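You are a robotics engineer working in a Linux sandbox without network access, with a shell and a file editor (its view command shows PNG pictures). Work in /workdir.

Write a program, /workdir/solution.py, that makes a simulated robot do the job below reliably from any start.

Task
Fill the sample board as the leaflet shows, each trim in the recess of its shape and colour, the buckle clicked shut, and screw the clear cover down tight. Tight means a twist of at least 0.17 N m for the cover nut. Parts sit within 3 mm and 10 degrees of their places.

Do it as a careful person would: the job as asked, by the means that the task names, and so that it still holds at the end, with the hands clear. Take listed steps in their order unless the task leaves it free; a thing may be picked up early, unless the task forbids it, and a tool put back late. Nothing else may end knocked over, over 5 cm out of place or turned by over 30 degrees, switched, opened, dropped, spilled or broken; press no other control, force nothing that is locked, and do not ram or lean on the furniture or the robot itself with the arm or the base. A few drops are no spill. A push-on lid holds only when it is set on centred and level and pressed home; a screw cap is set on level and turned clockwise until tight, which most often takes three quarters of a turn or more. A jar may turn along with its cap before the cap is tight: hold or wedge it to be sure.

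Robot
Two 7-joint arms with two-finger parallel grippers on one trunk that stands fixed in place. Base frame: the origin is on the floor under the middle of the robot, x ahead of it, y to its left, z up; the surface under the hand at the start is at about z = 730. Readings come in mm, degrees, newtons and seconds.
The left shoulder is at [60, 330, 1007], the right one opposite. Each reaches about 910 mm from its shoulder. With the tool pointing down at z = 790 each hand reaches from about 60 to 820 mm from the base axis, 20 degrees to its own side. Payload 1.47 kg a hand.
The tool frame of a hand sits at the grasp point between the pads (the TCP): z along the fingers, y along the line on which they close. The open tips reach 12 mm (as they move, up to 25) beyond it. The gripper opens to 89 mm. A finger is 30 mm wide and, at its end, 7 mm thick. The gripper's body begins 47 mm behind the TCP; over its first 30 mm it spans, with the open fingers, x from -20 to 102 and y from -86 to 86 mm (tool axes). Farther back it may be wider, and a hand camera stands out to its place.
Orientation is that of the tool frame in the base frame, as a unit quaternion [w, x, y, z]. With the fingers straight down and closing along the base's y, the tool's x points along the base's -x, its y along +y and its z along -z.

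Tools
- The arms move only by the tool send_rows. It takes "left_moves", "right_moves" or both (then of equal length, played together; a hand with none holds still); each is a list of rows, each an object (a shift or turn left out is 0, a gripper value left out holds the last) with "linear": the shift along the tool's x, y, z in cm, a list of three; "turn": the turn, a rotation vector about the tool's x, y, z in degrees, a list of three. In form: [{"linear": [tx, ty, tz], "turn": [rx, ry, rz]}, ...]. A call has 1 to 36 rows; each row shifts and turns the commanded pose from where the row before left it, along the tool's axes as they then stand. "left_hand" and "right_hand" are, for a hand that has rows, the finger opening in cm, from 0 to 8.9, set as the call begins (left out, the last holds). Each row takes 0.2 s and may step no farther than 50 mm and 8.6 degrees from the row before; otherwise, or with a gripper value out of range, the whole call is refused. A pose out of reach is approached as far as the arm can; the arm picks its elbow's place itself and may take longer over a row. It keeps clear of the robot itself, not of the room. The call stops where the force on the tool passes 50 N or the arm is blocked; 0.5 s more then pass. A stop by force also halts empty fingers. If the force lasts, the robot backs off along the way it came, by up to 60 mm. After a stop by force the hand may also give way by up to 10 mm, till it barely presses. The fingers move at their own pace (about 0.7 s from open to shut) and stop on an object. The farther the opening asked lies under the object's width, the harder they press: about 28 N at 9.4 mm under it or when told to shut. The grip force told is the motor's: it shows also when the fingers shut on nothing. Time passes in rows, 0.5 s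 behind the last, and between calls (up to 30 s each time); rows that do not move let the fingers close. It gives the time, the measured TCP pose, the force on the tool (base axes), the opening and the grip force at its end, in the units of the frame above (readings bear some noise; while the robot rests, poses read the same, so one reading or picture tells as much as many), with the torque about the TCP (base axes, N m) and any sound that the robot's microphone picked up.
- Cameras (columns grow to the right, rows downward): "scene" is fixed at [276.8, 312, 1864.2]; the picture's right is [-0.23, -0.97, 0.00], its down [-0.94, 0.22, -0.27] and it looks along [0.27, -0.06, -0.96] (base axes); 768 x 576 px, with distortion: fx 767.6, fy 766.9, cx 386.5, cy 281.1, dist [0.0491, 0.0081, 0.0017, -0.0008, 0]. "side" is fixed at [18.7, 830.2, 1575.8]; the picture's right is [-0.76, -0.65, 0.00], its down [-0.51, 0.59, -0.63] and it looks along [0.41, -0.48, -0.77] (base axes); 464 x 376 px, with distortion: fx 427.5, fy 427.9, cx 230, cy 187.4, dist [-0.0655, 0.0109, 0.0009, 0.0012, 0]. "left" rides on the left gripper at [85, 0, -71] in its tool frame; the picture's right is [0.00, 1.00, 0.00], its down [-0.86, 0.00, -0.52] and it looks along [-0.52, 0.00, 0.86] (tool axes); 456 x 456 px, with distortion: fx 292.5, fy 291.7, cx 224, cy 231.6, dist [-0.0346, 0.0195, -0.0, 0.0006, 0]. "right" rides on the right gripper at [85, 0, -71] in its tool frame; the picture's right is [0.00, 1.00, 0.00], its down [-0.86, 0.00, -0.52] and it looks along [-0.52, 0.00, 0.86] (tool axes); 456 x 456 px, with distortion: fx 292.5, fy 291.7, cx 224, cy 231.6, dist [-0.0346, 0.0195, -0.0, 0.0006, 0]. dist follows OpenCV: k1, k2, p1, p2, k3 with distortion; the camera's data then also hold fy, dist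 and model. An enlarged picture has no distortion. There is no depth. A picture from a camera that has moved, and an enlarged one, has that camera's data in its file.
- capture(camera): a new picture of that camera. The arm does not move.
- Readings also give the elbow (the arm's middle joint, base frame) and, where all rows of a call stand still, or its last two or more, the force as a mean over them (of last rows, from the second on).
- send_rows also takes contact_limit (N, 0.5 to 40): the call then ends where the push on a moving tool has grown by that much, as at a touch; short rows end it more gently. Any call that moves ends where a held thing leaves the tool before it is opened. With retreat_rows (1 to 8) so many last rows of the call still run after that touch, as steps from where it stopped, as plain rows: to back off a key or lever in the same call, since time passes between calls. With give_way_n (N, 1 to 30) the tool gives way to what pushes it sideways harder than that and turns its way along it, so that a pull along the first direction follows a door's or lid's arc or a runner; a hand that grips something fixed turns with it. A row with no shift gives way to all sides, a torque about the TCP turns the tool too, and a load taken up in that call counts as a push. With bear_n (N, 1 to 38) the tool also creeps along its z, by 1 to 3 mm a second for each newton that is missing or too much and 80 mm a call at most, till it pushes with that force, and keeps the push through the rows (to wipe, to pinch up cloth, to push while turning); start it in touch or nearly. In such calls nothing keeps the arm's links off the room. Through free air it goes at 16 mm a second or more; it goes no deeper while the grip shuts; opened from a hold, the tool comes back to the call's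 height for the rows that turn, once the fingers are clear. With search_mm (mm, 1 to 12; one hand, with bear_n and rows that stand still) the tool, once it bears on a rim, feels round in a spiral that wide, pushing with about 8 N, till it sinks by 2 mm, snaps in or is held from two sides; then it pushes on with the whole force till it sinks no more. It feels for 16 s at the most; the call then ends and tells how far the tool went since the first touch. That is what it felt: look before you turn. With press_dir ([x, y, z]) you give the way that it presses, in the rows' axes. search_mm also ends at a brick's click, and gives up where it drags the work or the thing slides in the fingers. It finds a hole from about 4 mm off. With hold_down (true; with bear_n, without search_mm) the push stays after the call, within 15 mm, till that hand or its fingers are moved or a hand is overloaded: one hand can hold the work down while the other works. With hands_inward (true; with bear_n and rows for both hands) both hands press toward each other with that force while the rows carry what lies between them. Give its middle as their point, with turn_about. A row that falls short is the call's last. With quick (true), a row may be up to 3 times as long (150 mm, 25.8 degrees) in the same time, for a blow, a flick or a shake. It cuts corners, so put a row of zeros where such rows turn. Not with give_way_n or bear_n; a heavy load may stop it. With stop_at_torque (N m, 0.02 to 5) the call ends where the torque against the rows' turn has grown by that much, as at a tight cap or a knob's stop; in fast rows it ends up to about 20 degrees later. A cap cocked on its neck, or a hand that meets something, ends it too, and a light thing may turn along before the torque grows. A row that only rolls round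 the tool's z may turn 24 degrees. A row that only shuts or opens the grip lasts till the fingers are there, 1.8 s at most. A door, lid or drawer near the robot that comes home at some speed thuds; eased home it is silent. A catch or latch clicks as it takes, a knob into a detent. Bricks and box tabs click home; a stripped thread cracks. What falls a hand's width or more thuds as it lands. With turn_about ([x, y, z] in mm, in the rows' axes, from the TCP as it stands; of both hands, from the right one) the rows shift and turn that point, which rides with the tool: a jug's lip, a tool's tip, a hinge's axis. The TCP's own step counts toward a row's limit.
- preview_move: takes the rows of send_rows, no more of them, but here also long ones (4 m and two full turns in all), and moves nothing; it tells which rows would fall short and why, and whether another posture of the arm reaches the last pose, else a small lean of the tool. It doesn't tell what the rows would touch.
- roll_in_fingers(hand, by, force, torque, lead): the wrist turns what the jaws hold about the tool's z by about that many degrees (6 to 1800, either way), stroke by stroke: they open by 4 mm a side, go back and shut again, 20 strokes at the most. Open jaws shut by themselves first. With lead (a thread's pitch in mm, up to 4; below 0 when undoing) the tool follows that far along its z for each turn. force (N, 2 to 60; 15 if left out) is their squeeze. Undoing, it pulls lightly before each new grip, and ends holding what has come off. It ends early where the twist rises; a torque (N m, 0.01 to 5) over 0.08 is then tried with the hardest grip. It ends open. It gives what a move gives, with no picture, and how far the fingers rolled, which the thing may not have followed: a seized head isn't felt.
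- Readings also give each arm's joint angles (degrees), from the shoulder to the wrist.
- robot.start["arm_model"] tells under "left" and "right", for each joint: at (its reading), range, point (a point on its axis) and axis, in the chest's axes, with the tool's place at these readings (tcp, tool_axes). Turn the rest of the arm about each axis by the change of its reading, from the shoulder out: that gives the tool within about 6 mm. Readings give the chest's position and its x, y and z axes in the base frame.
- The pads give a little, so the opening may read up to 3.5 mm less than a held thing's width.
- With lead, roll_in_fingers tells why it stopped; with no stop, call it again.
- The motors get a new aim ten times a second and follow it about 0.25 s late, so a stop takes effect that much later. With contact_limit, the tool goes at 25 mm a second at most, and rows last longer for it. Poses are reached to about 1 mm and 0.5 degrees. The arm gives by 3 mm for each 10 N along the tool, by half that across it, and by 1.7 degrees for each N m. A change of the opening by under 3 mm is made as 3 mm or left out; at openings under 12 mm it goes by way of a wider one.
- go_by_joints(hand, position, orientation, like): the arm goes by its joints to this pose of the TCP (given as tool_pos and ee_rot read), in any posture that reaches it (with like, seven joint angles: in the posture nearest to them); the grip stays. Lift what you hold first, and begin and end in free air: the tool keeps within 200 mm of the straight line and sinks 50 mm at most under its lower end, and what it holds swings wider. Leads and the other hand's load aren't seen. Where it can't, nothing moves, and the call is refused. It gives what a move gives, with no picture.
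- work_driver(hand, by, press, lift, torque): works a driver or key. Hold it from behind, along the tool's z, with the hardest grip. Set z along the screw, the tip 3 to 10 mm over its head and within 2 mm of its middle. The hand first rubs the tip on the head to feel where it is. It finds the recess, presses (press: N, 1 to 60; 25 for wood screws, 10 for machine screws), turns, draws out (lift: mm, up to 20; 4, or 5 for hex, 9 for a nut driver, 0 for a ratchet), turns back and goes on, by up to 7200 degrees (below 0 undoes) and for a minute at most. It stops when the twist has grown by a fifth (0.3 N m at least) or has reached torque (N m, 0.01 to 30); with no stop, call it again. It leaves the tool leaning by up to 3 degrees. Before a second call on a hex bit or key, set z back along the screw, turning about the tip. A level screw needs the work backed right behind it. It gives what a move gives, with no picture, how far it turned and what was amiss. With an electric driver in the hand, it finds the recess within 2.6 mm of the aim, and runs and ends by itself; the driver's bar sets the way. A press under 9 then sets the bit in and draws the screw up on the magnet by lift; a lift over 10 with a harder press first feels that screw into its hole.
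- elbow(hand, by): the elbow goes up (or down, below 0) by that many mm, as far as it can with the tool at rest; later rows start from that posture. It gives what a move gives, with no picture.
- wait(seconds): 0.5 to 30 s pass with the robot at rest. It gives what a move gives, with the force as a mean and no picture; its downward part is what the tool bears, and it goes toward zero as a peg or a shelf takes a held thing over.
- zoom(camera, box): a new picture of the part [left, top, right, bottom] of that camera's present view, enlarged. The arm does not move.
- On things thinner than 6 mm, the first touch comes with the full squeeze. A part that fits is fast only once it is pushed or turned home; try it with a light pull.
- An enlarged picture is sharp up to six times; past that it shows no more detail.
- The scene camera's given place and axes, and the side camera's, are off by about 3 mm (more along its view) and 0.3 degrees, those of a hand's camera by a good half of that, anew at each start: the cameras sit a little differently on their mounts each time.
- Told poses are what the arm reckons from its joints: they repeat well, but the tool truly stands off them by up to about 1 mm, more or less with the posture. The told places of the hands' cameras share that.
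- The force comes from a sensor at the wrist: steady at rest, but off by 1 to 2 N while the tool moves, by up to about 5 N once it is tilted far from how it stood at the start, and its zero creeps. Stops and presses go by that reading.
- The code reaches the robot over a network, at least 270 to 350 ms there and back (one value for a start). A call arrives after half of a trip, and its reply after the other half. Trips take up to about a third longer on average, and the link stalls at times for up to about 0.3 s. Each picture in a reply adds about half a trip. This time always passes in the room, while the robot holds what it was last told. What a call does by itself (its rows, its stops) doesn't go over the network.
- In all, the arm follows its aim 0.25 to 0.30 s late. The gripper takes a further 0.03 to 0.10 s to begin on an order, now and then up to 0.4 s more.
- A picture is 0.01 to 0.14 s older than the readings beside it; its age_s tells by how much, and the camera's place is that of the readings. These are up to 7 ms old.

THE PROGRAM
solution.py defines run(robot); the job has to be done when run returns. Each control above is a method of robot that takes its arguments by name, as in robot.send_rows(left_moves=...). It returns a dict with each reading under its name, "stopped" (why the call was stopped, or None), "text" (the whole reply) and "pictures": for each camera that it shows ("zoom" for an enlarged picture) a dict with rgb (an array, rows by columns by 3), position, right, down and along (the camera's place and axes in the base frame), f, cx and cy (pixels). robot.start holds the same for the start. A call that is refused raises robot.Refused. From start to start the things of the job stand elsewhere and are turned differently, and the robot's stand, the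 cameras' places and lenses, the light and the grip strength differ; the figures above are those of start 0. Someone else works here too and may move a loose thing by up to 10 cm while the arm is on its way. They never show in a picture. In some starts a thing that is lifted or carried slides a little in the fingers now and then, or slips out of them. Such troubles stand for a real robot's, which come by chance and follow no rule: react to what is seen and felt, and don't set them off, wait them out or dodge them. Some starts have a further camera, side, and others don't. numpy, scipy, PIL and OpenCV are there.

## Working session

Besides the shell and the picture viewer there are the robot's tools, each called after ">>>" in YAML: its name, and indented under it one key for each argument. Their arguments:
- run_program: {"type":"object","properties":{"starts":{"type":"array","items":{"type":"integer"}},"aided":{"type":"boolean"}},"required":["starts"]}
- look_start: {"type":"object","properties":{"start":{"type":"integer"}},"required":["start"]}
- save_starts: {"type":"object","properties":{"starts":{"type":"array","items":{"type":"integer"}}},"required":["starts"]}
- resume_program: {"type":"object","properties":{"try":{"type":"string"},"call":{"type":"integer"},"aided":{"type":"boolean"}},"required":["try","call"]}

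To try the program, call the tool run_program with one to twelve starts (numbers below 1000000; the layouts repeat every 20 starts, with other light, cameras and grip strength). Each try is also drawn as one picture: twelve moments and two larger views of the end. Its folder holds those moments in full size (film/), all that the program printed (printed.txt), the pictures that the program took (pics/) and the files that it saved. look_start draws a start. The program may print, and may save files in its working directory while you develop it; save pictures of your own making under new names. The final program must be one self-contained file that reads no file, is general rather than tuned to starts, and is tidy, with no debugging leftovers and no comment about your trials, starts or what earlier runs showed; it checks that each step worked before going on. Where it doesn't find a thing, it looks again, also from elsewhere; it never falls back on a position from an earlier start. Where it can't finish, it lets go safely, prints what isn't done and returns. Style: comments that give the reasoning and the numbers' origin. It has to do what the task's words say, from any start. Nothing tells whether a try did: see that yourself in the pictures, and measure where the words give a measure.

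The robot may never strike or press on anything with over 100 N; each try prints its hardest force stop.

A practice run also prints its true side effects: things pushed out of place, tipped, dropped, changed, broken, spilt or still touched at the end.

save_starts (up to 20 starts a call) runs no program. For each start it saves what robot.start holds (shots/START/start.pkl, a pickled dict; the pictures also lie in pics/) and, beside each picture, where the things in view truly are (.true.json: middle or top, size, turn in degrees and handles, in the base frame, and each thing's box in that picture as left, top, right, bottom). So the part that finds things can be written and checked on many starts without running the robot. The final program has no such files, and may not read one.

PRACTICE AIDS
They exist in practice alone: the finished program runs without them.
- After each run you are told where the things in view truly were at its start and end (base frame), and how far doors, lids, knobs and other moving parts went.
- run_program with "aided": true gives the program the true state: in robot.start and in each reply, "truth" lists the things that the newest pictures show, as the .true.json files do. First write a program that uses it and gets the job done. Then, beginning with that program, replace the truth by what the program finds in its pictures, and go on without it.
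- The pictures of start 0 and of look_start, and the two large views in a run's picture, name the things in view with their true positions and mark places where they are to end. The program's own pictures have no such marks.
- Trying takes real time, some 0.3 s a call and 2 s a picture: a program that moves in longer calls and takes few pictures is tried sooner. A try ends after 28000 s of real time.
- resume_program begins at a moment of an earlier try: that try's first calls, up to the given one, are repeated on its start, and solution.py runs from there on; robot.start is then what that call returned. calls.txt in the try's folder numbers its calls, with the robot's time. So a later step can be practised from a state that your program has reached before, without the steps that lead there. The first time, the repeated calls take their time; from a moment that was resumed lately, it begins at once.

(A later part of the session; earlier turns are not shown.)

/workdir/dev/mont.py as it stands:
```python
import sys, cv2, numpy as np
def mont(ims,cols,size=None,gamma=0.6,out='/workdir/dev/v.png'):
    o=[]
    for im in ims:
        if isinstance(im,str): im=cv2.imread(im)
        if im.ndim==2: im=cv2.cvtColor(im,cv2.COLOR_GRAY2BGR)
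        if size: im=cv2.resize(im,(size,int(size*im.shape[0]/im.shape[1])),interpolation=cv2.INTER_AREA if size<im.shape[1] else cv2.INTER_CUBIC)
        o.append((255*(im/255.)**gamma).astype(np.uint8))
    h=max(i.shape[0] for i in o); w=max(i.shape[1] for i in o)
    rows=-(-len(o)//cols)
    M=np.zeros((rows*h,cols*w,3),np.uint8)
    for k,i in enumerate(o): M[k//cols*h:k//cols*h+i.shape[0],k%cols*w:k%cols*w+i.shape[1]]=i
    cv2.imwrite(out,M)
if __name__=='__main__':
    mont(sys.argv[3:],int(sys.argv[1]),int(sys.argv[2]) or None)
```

```bash
cd /workdir && cat src/b_vision.py; cat src/c_finding.py
```

```text
# ---------------------------------------------------------------- pictures

class View:
    """An undistorted picture and the pose of its camera (x right, y down, z ahead)."""

    def __init__(self, rgb, pose, focal, centre, table=None):
        self.rgb, self.pose, self.focal, self.centre = rgb, pose, focal, np.array(centre, float)
        self.table = table_tone(rgb, otherwise=table)
        self.size = np.array(rgb.shape[1::-1])
        self.blind = np.zeros(rgb.shape[:2], bool)      # where the robot hides the room
        self.slabs = []     # outline and height of what may hide low things behind it

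    def project(self, points):
        seen = (np.asarray(points, float) - self.pose[:3, 3]) @ self.pose[:3, :3]
        return self.centre + self.focal * seen[..., :2] / np.maximum(seen[..., 2:], 5.0)

    def on_plane(self, pixels, z):
        """Where the rays through some pixels meet a level plane."""
        flat = (np.asarray(pixels, float) - self.centre) / self.focal
        rays = flat @ self.pose[:3, :2].T + self.pose[:3, 2]
        return self.pose[:3, 3] + rays * (z - self.pose[2, 3]) / np.minimum(rays[..., 2:], -1e-3)

    def pixel_size(self, points):
        """How many mm a pixel covers at some points."""
        return (np.asarray(points, float) - self.pose[:3, 3]) @ self.pose[:3, 2] / self.focal

    def shows(self, points):
        pixels = np.rint(self.project(points)).astype(int)
        within = ((pixels >= 2) & (pixels < self.size - 2)).all(-1)
        pixels = np.clip(pixels, 0, self.size - 1)
        return within & ~self.blind[pixels[..., 1], pixels[..., 0]]

    def shows_past_slabs(self, points):
        shown, pixels = self.shows(points), self.project(points)
        for outline, top in self.slabs:
            beside = depth_inside(outline, self.on_plane(pixels, top)) < 0
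            shown &= beside | (points[:, 2] > top - 2)
        return shown

    def without(self, solids, margin=1.5):
        """The same picture, blind to convex solids and a margin round them."""
        other = copy(self)
        other.smooth, other.blind = self.smooth, self.blind.copy()
        for solid in solids:
            pixels = grown(self.project(solid), margin / max(self.pixel_size(solid[0]), 0.02))
            fill(other.blind.view(np.uint8), pixels)
        return other

    @cached_property
    def smooth(self):
        return cv2.GaussianBlur(self.rgb.astype(np.float32), (0, 0), 0.9)


def fill(image, pixels, value=1):
    """Paint the convex hull of some points, to a sixteenth of a pixel."""
    corners = np.rint(np.clip(hull(pixels), -2e4, 2e4) * 16).astype(np.int32)
    cv2.fillConvexPoly(image, corners, value, shift=4)


def sample(image, pixels, how=cv2.INTER_LINEAR, border=cv2.BORDER_REPLICATE):
    return cv2.remap(image, pixels.astype(np.float32), None, how, borderMode=border)


def disc(radius):
    return cv2.getStructuringElement(cv2.MORPH_ELLIPSE, (2 * int(round(radius)) + 1,) * 2)


def vertex(before, peak, after):
    """Where a parabola through three samples peaks, from the middle one."""
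    return np.clip((before - after) / np.minimum(2 * (before - 2 * peak + after), -1e-9), -1, 1)


def along_loop(loop, pixels, step):
    """Evenly spread points of a closed line, and its normals there in the picture."""
    sides = np.roll(pixels, -1, 0) - pixels
    lengths = norm(sides, axis=1) + 1e-9
    ends = np.cumsum(lengths)
    stations = np.arange(step / 2, ends[-1], step)
    side = np.searchsorted(ends, stations)
    share = (1 - (ends[side] - stations) / lengths[side])[:, None]
    points = loop[side] * (1 - share) + np.roll(loop, -1, 0)[side] * share
    return points, (sides[:, ::-1] * (1, -1) / lengths[:, None])[side]


def joined(edges):
    return tuple(np.vstack(column) for column in zip(*edges))


def visible_edges(view, shape, pose, spacing=None):
    """Points of a shape's outline and marks as a camera sees them, with their normals."""
    step = (spacing or min(shape.radius / 20, 2.5)) / max(view.pixel_size(pose[:3, 3]), 0.02)
    outlines = []
    for solid in shape.solids:
        pixels = view.project(apply(pose, solid))
        order = hull_order(pixels)
        outlines.append((solid[order], pixels[order]))
    found = []
    for loop, pixels in outlines:
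        points, normals = along_loop(loop, pixels, step)
        beyond = view.project(apply(pose, points)) + normals
        outer = np.ones(len(points), bool)
        for _, other in outlines:
            outer &= depth_inside(other, beyond) < 0
        found.append((points[outer], normals[outer]))
    eye = apply(inv(pose), view.pose[:3, 3])
    found += [along_loop(mark, view.project(apply(pose, mark)), step) for mark in shape.marks
              if (eye[2] if mark[0, 2] > 0 else -eye[2]) > 0.3 * norm(eye)]
    return joined(found)


def proud_edges(view, shape, pose):
    """The edges of a trim that show when its foot is in a recess."""
    points, normals = visible_edges(view, shape, pose)
    proud = points[:, 2] > RECESS_DEPTH - 0.5
    return points[proud], normals[proud]


def recess_edges(view, _, board, rims=RIMS):
    """What bounds the recesses' floors: the rim on the camera's side, the wall's foot opposite."""
    eye, found = apply(inv(board), view.pose[:3, 3]), []
    for rim in rims:
        points, outward = along_loop(rim, rim[:, :2], 1.5)
        points[((eye - points)[:, :2] * outward).sum(1) < 0, 2] -= RECESS_DEPTH
        ahead = points + at_height(outward[:, ::-1] * (-0.1, 0.1), 0)
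        sides = view.project(apply(board, ahead)) - view.project(apply(board, points))
        found.append((points, sides[:, ::-1] * (1, -1) / (norm(sides, axis=1)[:, None] + 1e-9)))
    return joined(found)


def nearest_edges(view, pixels, normals, reach):
    """How far along each normal the likeliest edge lies (pixels), and how plain it is (0 to 1)."""
    half = int(np.ceil(1.6 * reach)) + 2
    offsets = np.arange(-half, half + 0.1, 0.5)
    lines = pixels[:, None] + offsets[:, None] * normals[:, None]
    sideways = (normals[:, ::-1] * (1, -1))[:, None]
    colours = sum(sample(view.smooth, lines + k * sideways) for k in (-1.5, 0, 1.5)) / 3
    slope = norm(colours[:, 2:] - colours[:, :-2], axis=2)
    # Contrast is taken against the brightness, so that edges in shadow count as well.
    # Grain stays under 0.02; from 0.12 on an edge is plain and only nearness decides.
    contrast = (slope / (norm(colours[:, 1:-1], axis=2) + 25))[:, 1:-1]
    peak = (slope[:, 1:-1] >= slope[:, :-2]) & (slope[:, 1:-1] > slope[:, 2:]) & (contrast > 0.02)
    merit = peak * np.minimum(contrast, 0.12) * np.exp(-0.5 * (offsets[2:-2] / reach) ** 2)
    best, rows = merit.argmax(1), np.arange(len(pixels))
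    fine = vertex(slope[rows, best], slope[rows, best + 1], slope[rows, best + 2])
    return offsets[best + 2] + fine / 2, np.minimum((peak * contrast)[rows, best] / 0.06, 1)


# The support is the share of a shape's edges that are found.  Shade and like colours hide
# some, so a right fit has 0.6 to 0.9 of them; a wrong one finds up to about half by chance.
Fit = namedtuple("Fit", "pose support")

# How far a fit may move a thing along and about x, y and z, as standard deviations.
ON_FLOOR = (10, 10, 0, 0, 0, 20)
ANY_WAY = (10, 10, 10, 15, 15, 20)


def refine(views, shape, pose, freedom=ON_FLOOR, reach=2.0, axes=np.eye(3), edges=visible_edges):
    """Move a shape until its edges lie on those in the pictures, looking ever nearer."""
    spread = np.maximum(np.r_[freedom[:3], np.radians(freedom[3:])], 1e-6)
    moved, support = np.zeros(6), 0.0
    for near in np.geomspace(reach, 0.25, 7):
        slopes, misses, slack, plain = [], [], [], []
        middle = apply(pose, shape.middle)
        for view in views:
            points, normals = edges(view, shape, pose)
            points = apply(pose, points)
            shown = view.shows_past_slabs(points)
            if shown.sum() < 8:
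                continue
            points, normals = points[shown], normals[shown]
            pixels, size = view.project(points), view.pixel_size(points)
            offsets, strengths = nearest_edges(view, pixels, normals, max(near / size.mean(), 1.2))
            outward = (normals * (pixels - view.centre)).sum(1) / view.focal
            across = np.c_[normals, -outward] @ view.pose[:3, :3].T
            slopes.append(np.c_[across @ axes, np.cross(points - middle, across) @ axes])
            misses.append(offsets * size)
            slack.append(np.maximum(0.25, 0.9 * size))
            plain.append(strengths)
        if not slopes:
            return Fit(pose, 0.0)
        slopes, misses, slack, plain = map(np.concatenate, (slopes, misses, slack, plain))
        step = np.zeros(6)
        for _ in range(4):
            # Neighbouring points err alike: all together count as 20 readings.
            weights = 20 * plain / len(plain) / (slack / 2.5) ** 2
            astray = 2 * (misses - slopes @ step) / np.maximum(near, slack)
            weights = weights / (1 + astray ** 2)
            step = np.linalg.solve((slopes.T * weights) @ slopes + np.diag(spread ** -2.0),
                                   (slopes.T * weights) @ misses - moved / spread ** 2)
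        moved += step
        pose = (shift(*(middle + axes @ step[:3])) @ turn(*np.degrees(axes @ step[3:]))
                @ shift(*-middle) @ pose)
        support = np.mean(plain / (1 + ((misses - slopes @ step) / slack) ** 4))
    return Fit(pose, support)


def best_of(fits):
    return max(fits, key=lambda fit: fit.support, default=Fit(None, 0.0))


def plainer(plain, odd):
    """The fit with fewer liberties, unless the other is clearly better."""
    return odd if odd.support > plain.support + 0.06 else plain


def scan(views, shape, pose, spread, rises=(0,), edges=visible_edges):
    """Shift a shape to where its edges meet most contrast: sideways, and toward the last camera."""
    sight = views[-1].pose[:3, 3] - apply(pose, shape.middle)
    steps = np.linspace(-spread, spread, 9)
    offsets = (box(steps, steps, (0,))[:, None] + np.outer(rises, sight / sight[2])).reshape(-1, 3)
    scores = np.zeros(len(offsets))
    for view in views:
        points, normals = edges(view, shape, pose)
        shown = np.flatnonzero(view.shows(apply(pose, points)))
        shown = shown[::len(shown) // 100 + 1]
        if len(shown):
            points = apply(pose, points[shown])
            pixels = view.project(points + offsets[:, None])
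            across = normals[shown] * np.maximum(spread / 5 / view.pixel_size(points), 1)[:, None]
            one, other = sample(view.smooth, pixels + across), sample(view.smooth, pixels - across)
            scores += np.minimum(abs(one - other).sum(2) / ((one + other).sum(2) + 80), 0.1).mean(1)
    return Fit(shift(*offsets[scores.argmax()]) @ pose, scores.max())


def refine_around(views, shape, pose, spread, freedom, reach, edges=visible_edges):
    """Edges lock on only from near by, so the fit is also begun where a scan suggests."""
    return best_of(refine(views, shape, start, freedom, reach, edges=edges)
                   for start in (pose, scan(views, shape, pose, spread, edges=edges).pose))


# ---------------------------------------------------------------- finding things

# Each paint's log red/green, log green and log blue/green, read off the things' faces.  The
# table's values are subtracted, which takes out the camera's exposure and colour cast.
PAINTS = {"table": (0, -0.1, 0), "wood": (0.5, -0.3, -0.25), "board": (0.3, 0.2, 0.02),
          "white": (0.2, 0.47, 0.17), "black": (0.18, -0.95, 0.18), "red": (1.38, -1.0, 0.12),
          "yellow": (0.43, 0, -1.05), "green": (-0.45, -0.3, -0.39), "blue": (-0.3, -0.5, 0.68),
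          "purple": (0.45, -0.8, 0.7), "pink": (0.66, -0.25, 0.27), "orange": (0.81, -0.4, -0.58)}


def tones(rgb):
    logs = np.log(rgb.astype(np.float32) + 4)
    return logs - logs[..., 1:2] * np.float32((1, 0, 1))


def table_tone(rgb, otherwise=None):
    """The table is the one large thing that is mildly green."""
    found = tones(cv2.resize(rgb, (120, 120), interpolation=cv2.INTER_AREA)).reshape(-1, 3)
    greenish = abs(-(found[:, 0] + found[:, 2]) / 2 - 0.22) < 0.11
    if otherwise is None or greenish.mean() > 0.2:
        return np.median(found[greenish], 0)
    return otherwise


CHART_HEIGHT = 10.0     # overviews are laid flat at the height of most things' tops


def along_sight(view, pose, point, rise):
    """A pose moved toward the camera until a point of it lies so much higher."""
    sight = view.pose[:3, 3] - point
    return shift(*sight * rise / sight[2]) @ pose


class Chart:
    """A grid over the table, with columns along x and rows along y."""

    def __init__(self, middle, half, step=1.0):
        half = np.ceil(np.broadcast_to(half, 2) / step).astype(int)
        self.low, self.step = middle - half * step, step
        self.places = self.low + step * np.dstack(np.meshgrid(*map(np.arange, 2 * half + 1)))

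    def cells(self, points):
        return (np.asarray(points)[..., :2] - self.low) / self.step

    def blank(self):
        return np.zeros(self.places.shape[:2], np.float32)

    def points(self, z):
        return np.dstack([self.places, self.blank() + z])

    def draw(self, solids):
        image = self.blank()
        for solid in solids:
            fill(image, self.cells(solid))
        return image

    def relief(self, solids):
        """How high solids stand over each cell."""
        image = self.blank()
        for solid in sorted(solids, key=lambda solid: solid[:, 2].max()):
            fill(image, self.cells(solid), solid[:, 2].max())
        return image

    def read(self, image, points):
        cells = np.clip(np.rint(self.cells(points)), 0, np.array(image.shape[::-1]) - 1).astype(int)
        return image[cells[..., 1], cells[..., 0]]

    def paints(self, view, z):
        """Where a picture shows each paint, were all at height z, and where it shows anything."""
        points = self.points(z)
        found = tones(sample(view.smooth, view.project(points))) - view.table
        # Shade changes the brightness far more than the hue, so brightness counts a quarter.
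        weights, known = np.float32((1, 1 / 16, 1)), np.float32(list(PAINTS.values()))
        nearest = (found @ (known * weights).T - known ** 2 @ weights / 2).argmax(2)
        seen = view.shows(points)
        return {name: seen & (nearest == k) for k, name in enumerate(PAINTS)}, seen


def widen(image, radius):
    """Grow what is high in an image, or shrink it by a negative radius."""
    work = cv2.dilate if radius > 0 else cv2.erode
    return work(image.astype(np.float32), disc(abs(radius)))


def distance_to(mask):
    return cv2.distanceTransform(np.uint8(~mask), cv2.DIST_L2, 3)


def large_areas(mask):
    """The outlines of a mask's areas of more than 50 square cm, with thin bridges cut."""
    outlines, _ = cv2.findContours(np.uint8(widen(widen(mask, -3), 3)), cv2.RETR_EXTERNAL,
                                   cv2.CHAIN_APPROX_SIMPLE)
    return [outline for outline in outlines if cv2.contourArea(outline) > 5000]


def balanced(inner, outer):
    """A stencil that gives 1 where the inner part is wholly covered and the outer not at all."""
    return inner / inner.sum() - outer / outer.sum()


def correlate(image, stencil):
    return cv2.matchTemplate(np.float32(image), stencil, cv2.TM_CCORR)


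def lay_stencil(chart, mask, inner, outer, yaws):
    """Where on the table a large flat thing fits best.  The stencil comes in 1 mm cells."""
    def coarse(image):
        return cv2.blur(image.astype(np.float32), (3, 3))[::3, ::3]

    evidence, stencil, half, found = coarse(mask), 9 * balanced(inner, outer), len(inner) // 2, []
    for yaw in yaws:
        rotation = cv2.getRotationMatrix2D((half, half), -yaw, 1)
        turned = cv2.warpAffine(stencil, rotation, inner.shape)
        _, score, _, corner = cv2.minMaxLoc(correlate(evidence, coarse(turned)))
        found.append(Fit(level(*chart.low + 3 * np.array(corner) + half, 0, yaw), score))
    return best_of(found)


def find_board(view, chart, paints):
    """A pale slab with its pattern of recesses."""
    stencil = Chart(0, 195)
    slab, recesses = stencil.draw(BOARD.solids), stencil.draw(RIMS)
    rough = lay_stencil(chart, paints["board"] | paints["white"], slab - recesses,
                        widen(slab, 10) - slab + recesses, range(0, 360, 3))
    fit = refine([view], BOARD, rough.pose, ON_FLOOR, 5.0)
    return fit.pose if rough.support > 0.5 and fit.support > 0.5 else None


def find_rack(view, chart, paints):
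    """A wooden slab.  Its rails show as light stripes with shade on either side."""
    def stripes(pose):
        def light(aside, z):
            points = apply(pose, box(range(-100, 101, 2), RAILS + aside, (z,)))
            return np.percentile(sample(view.smooth, view.project(points)[None]).sum(2), 75)
        return 2 * light(0, RAIL_TOP) - light(-11, RACK_TOP) - light(11, RACK_TOP)

    slab = Chart(0, 160).draw(RACK.solids)
    rough = lay_stencil(chart, paints["wood"], slab, widen(slab, 10) - slab, range(0, 180, 3))
    pose = refine([view], RACK, rough.pose, ON_FLOOR, 5.0).pose
    return max(pose, pose @ turn(z=180), key=stripes) if rough.support > 0.45 else None


def find_cover(view, chart, paints, over_board):
    """A thin dark frame round a dark knob."""
    stencil = Chart(0, 195)
    pane = stencil.draw(COVER.solids)
    dark = widen(pane, 1) - widen(pane, -5) + stencil.draw(KNOB.solids)
    rough = lay_stencil(chart, widen(paints["black"], 3), dark, widen(dark, 12) - widen(dark, 6),
                        range(0, 180, 2))
    middle = apply(rough.pose, (0, 0, CHART_HEIGHT))
    top = COVER_THICK + (POST_TOP if over_board(middle) else 0)
    pose = shift(z=CHART_HEIGHT - COVER_THICK) @ rough.pose
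    pose = along_sight(view, pose, middle, top - CHART_HEIGHT)
    fit = plainer(*(refine([view], COVER, pose, freedom, 5.0) for freedom in (ON_FLOOR, ANY_WAY)))
    return fit.pose if rough.support > 0.3 and fit.support > 0.4 else None


def match_outline(view, shape, colour, middle, radius, floor, taken=()):
    """Likely poses near a place: the thing's colour just inside its outline and not outside."""
    z = floor + shape.height / 2
    stencil = Chart(middle, 1.4 * shape.radius + 5)
    chart = Chart(middle, 1.4 * shape.radius + 5 + radius)
    paints, seen = chart.paints(view, z)
    evidence, found = paints[colour] - seen / 2, []
    rim = len(stencil.places) // 2
    barred = chart.draw(taken)[rim:-rim, rim:-rim]
    for rest in shape.rests:
        fits = []
        for yaw in range(0, 360, 360 if shape.round and rest != 90 else 10):
            pose = shape.resting(*middle, floor, yaw, rest)
            body = stencil.draw(view.on_plane(view.project(apply(pose, solid)), z)
                                for solid in shape.solids)
            bands = balanced(body - widen(body, -3), widen(body, 3) - body)
            scores = correlate(evidence, bands)
            if not seen.all():
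                # What is hidden counts little against a pose, as long as some of the colour shows.
                scores *= correlate(paints[colour], np.maximum(bands, 0)) > 0.2
                scores /= 0.75 * correlate(seen, abs(bands) / 2) + 0.25
            _, score, _, corner = cv2.minMaxLoc(scores - barred)
            fits.append(Fit(shift(*chart.low + corner - stencil.low) @ pose, score))
        peaks = [fit for k, fit in enumerate(fits)
                 if fit.support >= max(fits[k - 1].support, fits[(k + 1) % len(fits)].support)]
        found += sorted(peaks, key=lambda fit: -fit.support)[:4]
    return found


def swung(shape, pose, *swing):
    """A thing's pose after a turn about its middle."""
    middle = apply(pose, shape.middle)
    return shift(*middle) @ turn(*swing) @ shift(*-middle) @ pose


def likeliest(fits):
    return [fit for fit in fits if fit.support > max(best_of(fits).support - 0.3, 0.25)]


def confirm(views, shape, rough, freedom, reach=2.0):
    """Refine a likely pose and rate it: edges count most, and overturned things are rare."""
    pose, support = refine(views, shape, rough.pose, freedom, reach)
    shown = max(view.shows_past_slabs(apply(pose, shape.points)).mean() for view in views)
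    support *= min(2 * shown, 1)        # a few edges fit almost anything
    return Fit(pose, 0.75 * support + 0.25 * rough.support - 0.04 * (tilt_of(pose) > 45))


def grazing_planes(view, colour, middle, radius):
    """Planes through the camera that touch the patch of colour at a place, as normal and offset."""
    chart, eye = Chart(middle[:2], radius + 35, 0.5), view.pose[:3, 3]
    paints, _ = chart.paints(view, middle[2])
    mask = paints[colour]
    if colour == "black":
        # Aslant it may shine in any grey, as the board does; and the board's sides are black too.
        pixels, (outline, top) = view.project(chart.points(middle[2])), view.slabs[0]
        foot, rim = (depth_inside(outline, view.on_plane(pixels, z)) for z in (0, top))
        grey = mask | paints["board"] | paints["white"]
        mask = np.where(rim > 1, mask, grey & (np.maximum(foot, rim) < -2))
    _, labels, _, centres = cv2.connectedComponentsWithStats(np.uint8(widen(widen(mask, -2), 2)))
    near = norm(centres - chart.cells(middle), axis=1) * chart.step < radius
    patch = chart.places[near[labels] & (labels > 0)]
    if len(patch) == 0:
        return np.zeros((0, 4))
    outward = arc(1, 0, 345, step=15)
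    extents = (patch @ outward.T).max(0)
    normals = np.c_[outward, (extents - outward @ eye[:2]) / (eye[2] - middle[2])]
    return np.c_[normals, normals @ eye] / norm(normals, axis=1, keepdims=True)


def any_attitude(views, shape, colour, middle):
    """Likely poses of a thing that may lie any way: those in which it just fills its outlines."""
    middle = np.maximum(middle, (-np.inf, -np.inf, BOARD_TOP))
    planes = np.vstack([grazing_planes(view, colour, middle, shape.radius) for view in views])
    if len(planes) < 48:        # it takes two pictures, of 24 planes each
        return []
    # A flat trim looks the same from both faces, so the upper one is taken for its top.
    turns = range(0, 360, 15)
    tilts, spins = (range(0, 181, 10), (0,)) if shape.round else (range(10, 90, 15), turns)
    attitudes = Rotation.from_euler("ZYZ", box(turns, tilts, spins), degrees=True).as_matrix()
    room = np.transpose([plane[3] - (plane[:3] @ attitudes @ shape.points.T).max(1)
                         for plane in planes])
    # Part of an outline may be hidden, so the planes that disagree count less and less.
    normals, agree = planes[:, :3], np.ones_like(room)
    for _ in range(6):
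        weighted = normals.T * agree[:, None]
        places = np.linalg.solve(weighted @ normals, weighted @ room[..., None])[..., 0]
        agree = 1 / (1 + ((room - places @ normals.T) / 1.2) ** 2)
    return [Fit(shift(*places[k]) @ turn(*rotation_of(attitudes[k])), 0.5)
            for k in np.argsort(-agree.sum(1))[:30]]


def find_nearby(views, shape, colour, pose):
    """A thing's pose within 14 mm of a guess and 20 mm of its height: level, aslant or on edge."""
    def placed(rough, *swings):
        scans = (scan(views, shape, swung(shape, rough.pose, *swing), 3, range(-20, 21, 2))
                 for swing in swings)
        return Fit(best_of(scans).pose, rough.support)

    middle, floor = apply(pose, shape.middle), apply(pose, shape.points)[:, 2].min()
    outlines = likeliest(match_outline(views[-1], shape, colour, middle[:2], 14, floor))
    outlines.append(Fit(pose, 0.5))
    likely = [placed(rough, *box((0,), (0,), (0, -3.3, 3.3))) for rough in outlines]
    fit = best_of(confirm(views, shape, rough, (3, 3, 3, 0, 0, 5), 1.0) for rough in likely)
    if fit.support < 0.8:
        fit = plainer(fit, best_of(confirm(views, shape, rough, ANY_WAY) for rough in likely))
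    if fit.support < 0.65:
        aslant = [placed(rough, tilt) for rough in outlines for tilt in arc(18, 0, 300, step=60)]
        odd = best_of(confirm(views, shape, rough, ANY_WAY, 3.0)
                      for rough in aslant + any_attitude(views, shape, colour, middle))
        # The plane of a steep thing shows more plainly than its turn in that plane.
        spun = [confirm(views, shape, Fit(odd.pose @ turn(z=spin), 0.5), ANY_WAY, 3.0)
                for spin in range(0, 360, 15)]
        fit = plainer(fit, best_of(spun + [odd]))
    return fit


def fit_held_part(view, tool, pose, shape, gap):
    """A part's pose in the jaws.  Unless it has slid, it is off only a little, along the pads."""
    def clear_of_the_pads(*seen):
        points, normals = visible_edges(*seen)
        clear = (abs(apply(inv(tool) @ pose, points))[:, :2] * (-1, 1) < (-15, gap / 2 - 1)).any(1)
        return points[clear], normals[clear]

    def fit_from(slides, swivels, freedom, reach):
        starts = (swung(shape, shift(*axes @ slide) @ pose, *swivel * axes[:, 1])
                  for slide, swivel in itertools.product(slides, swivels))
        freedom = (*freedom, 0 if shape.round else 3)
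        return best_of(refine([view], shape, start, freedom, reach, axes, clear_of_the_pads)
                       for start in starts)

    axes = tool[:3, :3]
    fit = fit_from(box((0, -1, 1), (0,), (0,)), (0,), (3, 1, 0.05, 0.5, 0.3), 1.0)
    if fit.support < 0.72 or apart(fit.pose, pose) > 1:
        slides = box((0, -3, 3), (0,), (0, 3))
        slid = plainer(fit_from(slides, (0,), (3, 1, 3, 0.5, 0.3), 1.5),
                       fit_from(slides, (-15, -5, 5, 15), (3, 1, 3, 2, 5), 1.5))
        fit = slid if apart(fit.pose, pose) > 1.5 else plainer(fit, slid)
    return fit


def fit_held_cover(view, tool, pose):
    """The cover's pose in the jaws.  Its round knob may sink, tip and roll between the pads."""
    def in_sight(cover):
        return view.shows(apply(cover, visible_edges(view, COVER, cover)[0])).sum()

    def fit_from(sink, tip, roll):
        start = swung(KNOB, shift(*sink * axes[:, 2]) @ pose, *axes @ (0, tip, roll))
        found, support = refine([view], COVER, start, (1, 0.3, 1, 0.3, 1, 1), 1.5, axes)
        # One side of the frame alone fits many poses, so those that hide the other count less.
        return Fit(found, support * min(1.25 * in_sight(found) / max(in_sight(pose), 1), 1))

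    axes = tool[:3, :3]
    fit = fit_from(0, 0, 0)
    if fit.support < 0.65:
        starts = box((0, 3), range(-6, 7, 2), range(-18, 19))
        fit = plainer(fit, best_of(fit_from(*start) for start in starts))
    return fit


def patches(chart, mask):
    """Middle and radius of each patch from half a toggle's size to that of three large trims."""
    _, _, stats, _ = cv2.connectedComponentsWithStats(np.uint8(widen(widen(mask, -1), 1)))
    return [(chart.low + (left + width / 2, top + height / 2), max(width, height) / 2)
            for left, top, width, height, area in stats[1:]
            if 80 < area < 5000 and max(width, height) < 130]


def cross_hole(views, pose):
    """An upright toggle's pose with y along its cord hole.

    The hole's two mouths are dark spots 44 degrees wide, from 8 to 14 mm up the barrel.
    """
    angles, darkness, weight = np.arange(360), 0, 0.05
    rings = np.stack([at_height(arc(7.5, 0, 359, step=1), z) for z in (6, 10.5, 11, 11.5, 12, 15)])
    for view in views:
        foot = refine([view], TOGGLE, pose, (1, 1, 0, 0, 0, 0), 0.7).pose[:3, 3]
        light = np.log(sample(view.smooth, view.project(rings + foot)).sum(2) + 12)
        facing = np.cos(np.radians(angles - bearing(view.pose[:3, 3] - foot)))
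        facing = np.maximum(facing - 0.1, 0) * view.shows(rings[2] + foot)
        darkness = darkness + facing * (np.minimum(light[0], light[-1]) - light[1:-1].mean(0))
        weight = weight + facing
    darkness = darkness.reshape(2, -1).sum(0) / weight.reshape(2, -1).sum(0)
    off = abs(wrap(angles[:180, None] - angles[:180], 180))
    mouth = np.argmax(balanced(off <= 22, (off > 22) & (off <= 40)) @ darkness)
    return pose @ turn(z=mouth - 90 - yaw_of(pose))
```

```bash
cd /workdir && cat dev/core.py dev/h1.py dev/su.sh dev/sub.py; ls dev; ls runs | tail -20
```

```text
import glob,sys,pickle,json,time
sys.path.insert(0,'/workdir/dev')
exec(compile(''.join(open(f).read() for f in sorted(glob.glob('/workdir/src/*.py'))),'/workdir/dev/joined.py','exec'))
open('/workdir/dev/joined.py','w').write(''.join(open(f).read() for f in sorted(glob.glob('/workdir/src/*.py'))))
from mont import mont
np.set_printoptions(precision=2,suppress=True,linewidth=200)
def draw(view,items,scale=1,crop=None,edges=None):
    im=(255*(view.rgb/255.)**.6).astype(np.uint8)[:,:,::-1]; o=np.zeros(2)
    if crop is not None:
        c=view.project(crop[0]); r=int(crop[1]/view.pixel_size(crop[0])); o=np.rint(c)-r
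        im=cv2.getRectSubPix(np.ascontiguousarray(im),(2*r+1,2*r+1),tuple(np.rint(c))); scale=crop[2]/(2*r+1)
    im=cv2.resize(im,None,fx=scale,fy=scale,interpolation=cv2.INTER_CUBIC if scale>1 else cv2.INTER_AREA)
    for shape,pose in items:
        p,n=(edges or visible_edges)(view,shape,pose)
        for u in (view.project(apply(pose,p))-o+.5)*scale-.5:
            if abs(u).max()<1e4: cv2.circle(im,tuple(np.rint(u*16).astype(int)),14,(0,0,255),-1,cv2.LINE_AA,4)
    return im
def show(pose): return f'{pose[:3,3]} yaw {wrap(yaw_of(pose)):.1f} tilt {tilt_of(pose):.1f}'
def oldview(run,name):
    pic=list(pickle.load(open(f'/workdir/runs/{run}/{name}.pkl','rb'))['pictures'].values())[0]
    D0=np.load('/workdir/dev/ba.npy')[:6]+np.array([0,.517,-.856,0,0,0])*5.8
    T=shift(*(pic['position']-[0,0,730])); T[:3,:3]=Rotation.from_matrix(np.array([pic['right'],pic['down'],pic['along']]).T).as_matrix()
    return View(pic['rgb'],T@shift(*D0[:3])@turn(*D0[3:]),pic['f'],(pic['cx'],pic['cy']))
def load(run,name):
    d=pickle.load(open(f'/workdir/runs/{run}/{name}.pkl','rb')); v=View(d['rgb'],d['pose'],d['focal'],d['centre'],d.get('table',np.float32((-.44,4.35,.03)))); v.blind=d['blind']; v.d=d; return v
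def blinded(view,im):
    c,_=cv2.findContours(cv2.resize(view.blind.astype(np.uint8),im.shape[1::-1],interpolation=cv2.INTER_NEAREST),cv2.RETR_LIST,cv2.CHAIN_APPROX_SIMPLE)
    return cv2.drawContours(np.ascontiguousarray(im),c,-1,(0,255,255),1)

def view(run,n):
    d=pickle.load(open(glob.glob(f'/workdir/runs/{run}*/views/{n}.pkl')[0],'rb')); rgb=cv2.imdecode(d['rgb'],1); v=View(rgb,d['pose'],d['focal'],d['centre'],d['table']); v.blind=np.unpackbits(d['blind'])[:rgb[...,0].size].reshape(rgb.shape[:2])>0; v.d=d; return v

# ---- dev harness
import pickle, time, os, traceback, sys, functools
np.set_printoptions(precision=2,suppress=True,linewidth=200)
class H: spent={}; f=None; t0=time.time(); n=0; truth={}; clock=0; depth=0; calls=0; job=None
def log(*a):
    if H.f is None: H.f=open('log.txt','w')
    print(f'{H.calls:4d} {H.clock:5.0f}'+' '*H.depth,*a,file=H.f,flush=True)
def show(pose): return 'None' if pose is None else f'{pose[:3,3]} yaw {wrap(yaw_of(pose)):.1f} tilt {tilt_of(pose):.1f}'
def vs_truth(thing,pose):
    if not H.truth or thing.shape in (NUT,PLUG,COVER): return ''
    m=apply(pose,thing.shape.middle); t=min(H.truth,key=lambda t:norm(np.array(t['centre'])-(0,0,730)-m))
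    return f"truth err {m-t['centre']+(0,0,730)} {wrap(yaw_of(pose)-t['yaw']+(90 if thing.shape is SOCKET else 0),180):.0f} tilt {t['tilt']}"
class Spy:
    def __init__(s,robot): s.r=robot; s.start=robot.start; s.Refused=robot.Refused
    def __getattr__(s,k):
        def call(**kw):
            t=time.time()
            try: r=getattr(s.r,k)(**kw)
            except s.Refused as e: log('!! REFUSED',k,e); raise
            H.spent[k]=H.spent.get(k,0)+time.time()-t; H.last=r; H.calls+=1; H.clock=r.get('clock',H.clock)
            if k=='zoom' and r.get('truth'): H.truth=r['truth'] if isinstance(r['truth'],list) else r['truth']['things']
            for l in r['text'].splitlines():
                if 'heard' in l: log('!!',l)
            known=('clock','left_','right_','left joints','right joints','chest','heard','stopped','picture','stops so far')
            odd=[l for l in r['text'].splitlines() if l.strip() and not l.startswith(known)]
            if odd and k=='send_rows' and not r.get('stopped'): log('!! text',odd)
            if r.get('stopped') and not ('contact_limit' in kw or 'stop_at_torque' in kw) or 'left the' in str(r.get('stopped')) or 'passed its limit' in str(r.get('stopped')): log('!! stopped',k,r['stopped'])
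            return r
        return call
def hook(cls,name,after=None,before=None):
    f=getattr(cls,name)
    def g(*a,**k):
        b=before(*a,**k) if before else None
        try: r=f(*a,**k)
        except Setback as e:
            if not hasattr(e,"logged"):
                e.logged=1; log('!! SETBACK in',name,e,sups())
                if name=='pass_over': log('!! goal',show(a[2]),'at',show(a[1].pose),a[1].joints)
            raise
        if after: after(r,b,*a,**k)
        return r
    setattr(cls,name,g)
def keepview(v,b,s,*a,**k):
    H.n+=1; v.n=H.n; os.makedirs('views',exist_ok=True)
    pickle.dump(dict(rgb=cv2.imencode('.png',v.rgb)[1],pose=v.pose,focal=v.focal,centre=v.centre,blind=np.packbits(v.blind),table=v.table,tool=getattr(s,'pose',None),gap=getattr(s,'gap',None),held=s.hold.pose if getattr(s,'hold',None) else None,board=H.job.bench.board,rack=H.job.bench.rack,truth=H.truth,poses={t.name:t.pose for t in H.job.bench.known()}),open(f'views/{H.n}.pkl','wb'))
Arm.force=property(lambda s:np.array(H.last.get(s.side+'_wrist_force',(0,0,0))))
_best_of=best_of; H.sup=[]
def best_of(fits):
    f=_best_of(fits); fr=sys._getframe(1).f_code.co_name
    if fr not in ('likeliest','<listcomp>'): H.sup.append(round(float(f.support),2))
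    return f
def sups(): s,H.sup=H.sup,[]; return f'sup {s[-4:]} view {H.n}'
_print=print
def print(*a,**k):
    _print(*a,**k)
    if 'file' not in k and str(a[0]).strip(): log('!! PRINT',*a)
hook(Arm,'look',keepview); hook(Camera,'overview',lambda v,b,s,n: keepview(v,b,s) if n==3 else None)
hook(Arm,'calibrate',lambda r,b,s: log('cal',s.side,round(r,2),s.camera.error[:3,3]))
hook(Arm,'raise_elbow',lambda r,b,s: log('elbow',b.round(),'->',s.joints.round()) if b is not s.joints and abs(s.joints[2])>30 else None,lambda s:s.joints)
hook(Arm,'true_up',lambda r,b,s,*a: log('true up',rotation_of(inv(b)@s.camera.error)),lambda s,*a:s.camera.error)
hook(Handler,'__init__',lambda r,b,s,robot: setattr(H,'job',s))
hook(Bench,'recheck',lambda r,b,s,v: log('recheck lost',[t.name for t in b if t.pose is None],'board',s.board is not None),lambda s,v:s.known())
hook(Bench,'survey',lambda r,b,s,v: log('survey',show(s.board),'missing',[p.name for p in s.parts+[s.cover] if p.pose is None],sups()))
hook(Handler,'pass_over'); hook(Handler,'widen_gap',lambda r,b,s,t: log('!! widen',(inv(s.bench.board)@s.fitter.pose)[:3,3],s.fitter.force))
hook(Arm,'set_out',lambda r,b,s,g: log('set out',s.side,s.linkage.polar(s.pose).round(),s.joints.round()))
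hook(Handler,'measure_board',lambda r,b,s: log('board',show(s.bench.board),sups()))
hook(Bench,'track_board',lambda r,b,s,*a: log('  track',apply(s.board@inv(b),H.job.fitter.pose[:3,3])-H.job.fitter.pose[:3,3],round(yaw_of(s.board)-yaw_of(b),2),sups()),lambda s,*a:s.board)
hook(Handler,'locate',lambda r,b,s,arm,t,V: log(' locate',t.name,show(t.pose),'moved',t.middle-b,vs_truth(t,t.pose),sups()),lambda s,arm,t,V:t.middle)
hook(Handler,'seize',lambda r,b,s,arm,t,g: log(' take',t.name,arm.side,g.kind,'polar',arm.linkage.polar(g.tool).round(),'gap',round(g.gap),round(g.width,1),arm.gap,H.last[arm.side+'_grip_force'],'N held',arm.hold.pose[:3,3],'F',arm.force,sups()))
hook(Handler,'take'); hook(Handler,'put_aside',lambda r,b,s,arm,g: log(' aside',show(g)))
hook(Job,'slide_off_rim',lambda r,b,s,t: log('!! slide',r))
hook(Bench,'guess_place',lambda r,b,s,v,t: log('!! guess',t.name,show(r)))
hook(Planner,'mere_look',lambda r,b,s,t: log('!! mere look',t.name,show(t.pose)))
hook(Arm,'see_hold',lambda r,b,arm: log('  hold',(arm.hold.pose-b)[:3,3],rotation_of(arm.hold.pose@inv(b)),vs_truth(arm.hold.thing,arm.carried()),sups()),lambda arm:arm.hold.pose)
hook(Arm,'lower',lambda r,b,arm,pose,*a,**k: log('  lower',(inv(pose)@arm.carried())[:3,3],round(wrap(yaw_of(arm.carried())-yaw_of(pose)),1),'F',arm.force))
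hook(Handler,'empty_hands',lambda r,b,s: log('emptied',b) if b else None,lambda s:[(a.hold.thing.name,a.gap) for a in s.arms if a.hold])
hook(Job,'is_seated',lambda r,b,s,t,*a: log('SEATED' if r else '!! NOT seated',t.name,show(inv(s.bench.board@t.seat)@t.pose),vs_truth(t,t.pose),sups()))
hook(Job,'plug_offset',lambda r,b,s: log('plug offset',round(r,2),'gap before',b,show(inv(s.bench.socket.pose)@s.bench.plug.pose),sups()),lambda s:(H.squeezed if hasattr(H,'squeezed') else None))
hook(Arm,'grip',None,lambda s,g: setattr(H,'squeezed',(s.gap,H.last.get(s.side+'_grip_force'),s.force)))
hook(Job,'start_plug',lambda r,b,s,p: log('pushed',(inv(s.bench.socket.pose)@s.fitter.pose)[:3,3]-(38.3,0,0),s.fitter.force,s.fitter.stopped))
hook(Job,'measure_cover',lambda r,b,s: log('cover',show(s.bench.cover.pose),'rel',show(inv(s.bench.board)@s.bench.cover.pose),sups()))
hook(Job,'grip_nut',lambda r,b,s,n,roll: log('  nut',n.pose[:3,3]-(s.bench.board@n.seat)[:3,3],roll,'preload',round(r,2),s.fitter.gap,sups()))
hook(Job,'turn_nut',lambda r,b,s,*a: log('  turn',a,r,round(b-s.fitter.linkage.polar(s.fitter.pose)[3]),H.squeezed),lambda s,*a:s.fitter.linkage.polar(s.fitter.pose)[3])
hook(Job,'set_on_stud',lambda r,b,s,n: log('on stud',n.pose[:3,3]-(s.bench.board@n.seat)[:3,3],sups()))
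for _n in ('seat_trim','shut_buckle','lay_cover','screw_down','check_trims'): hook(Job,_n,lambda r,b,s,*a,_n=_n: log('DONE',_n,*[t.name for t in a]) if _n!='seat_trim' else None)
_fit_in_recess=fit_in_recess
def fit_in_recess(V,shape,seat):
    f=_fit_in_recess(V,shape,seat)
    if sys._getframe(1).f_code.co_name=='check_trims': log('  check',show(inv(seat)@f.pose),round(f.support,2),sits_home(shape,inv(seat)@f.pose))
    return f
def prepare(job): pass
def run(robot):
    try:
        job=Job(Spy(robot)); prepare(job)
        try: job.work()
        finally: job.finish()
    except Exception: log('!!',traceback.format_exc())
    log('real',round(time.time()-H.t0),{k:round(v) for k,v in H.spent.items()},'cpu',round(time.process_time()))
    _print(' '*3000)
#!/bin/bash
# per thing: counts of setback kinds
for f in /workdir/runs/$1*/log.txt; do echo "== $(basename $(dirname $f))"; grep "PRINT" $f | sed -E 's/^ *([0-9]+) +[0-9]+ !! PRINT (Setback with the )?/\1|/' | awk -F'|' '{k=$2; if(!(k in n)){o[++m]=k; f[k]=$1} n[k]++} END{for(i=1;i<=m;i++) print f[o[i]], n[o[i]]"x", o[i]}' | grep -vE "^[0-9]+ 1x .*has slipped" | sed -E 's/: the [0-9a-z ]*(lock|ring|buckle|socket|plug|toggle|nut) (is|has)/: \2/' | cut -c1-130; grep "force on the tool passed" $f | cut -c1-120; done
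def sub(path, old, new):
    s=open(path).read(); assert s.count(old)==1,(path,old,s.count(old)); open(path,'w').write(s.replace(old,new))
A,B,C,D,E,F,G=['/workdir/src/'+n+'.py' for n in 'a_geometry b_vision c_finding d_arm e_bench f_handler g_job'.split()]
H='/workdir/dev/h1.py'
ba.npy
ba.py
build.sh
c1.py
c2.py
c3.py
c4.py
c5.py
c6.py
c7.py
c8.py
cams.pkl
col.py
core.py
d1.py
d2.py
d3.py
d4.py
d5.py
d6.py
d7.py
d8.py
d9.py
dims.py
dims2.py
e1.py
e2.py
e3.py
e4.py
e_buckle.py
e_cover.py
ev.sh
ext.py
f1.py
f2.py
f3.py
f4.py
f5.py
f6.py
f7.py
fake.py
fing.npy
fing.py
fing2.py
fing3.py
g1.py
g2.py
g3.py
g4.py
g5.py
g6.py
g7.py
g8.py
g9.py
geo.py
h0.py
h1.py
i1.py
i2.py
i3.py
j1.py
j2.py
j3.py
j4.py
j5.py
j6.py
j7.py
joined.py
k.py
k1.py
k2.py
l2.sh
lg.sh
lib0.py
m0.png
m1.png
m1.py
m2.png
m2.py
m3.png
m3.py
m4.png
m4.py
m5.py
mont.py
orthos.npy
p1.py
p2.py
p3.py
p4.py
p5.py
p6.py
p7.py
parts.py
rec.py
see.py
sl.py
solution_034.py
src_025
src_028
src_031
src_032
src_033
src_038
src_pre_tidy
su.sh
sub.py
t1.py
t2.py
t3.py
tog.pkl
tr.py
v.png
v1.png
vw.py
038_start119
038_start120
038_start121
038_start122
038_start123
038_start124
038_start125
038_start126
044_start100
044_start1051
044_start115
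044_start127
044_start128
044_start129
044_start130
044_start131
044_start132
044_start133
044_start134
044_start45
```

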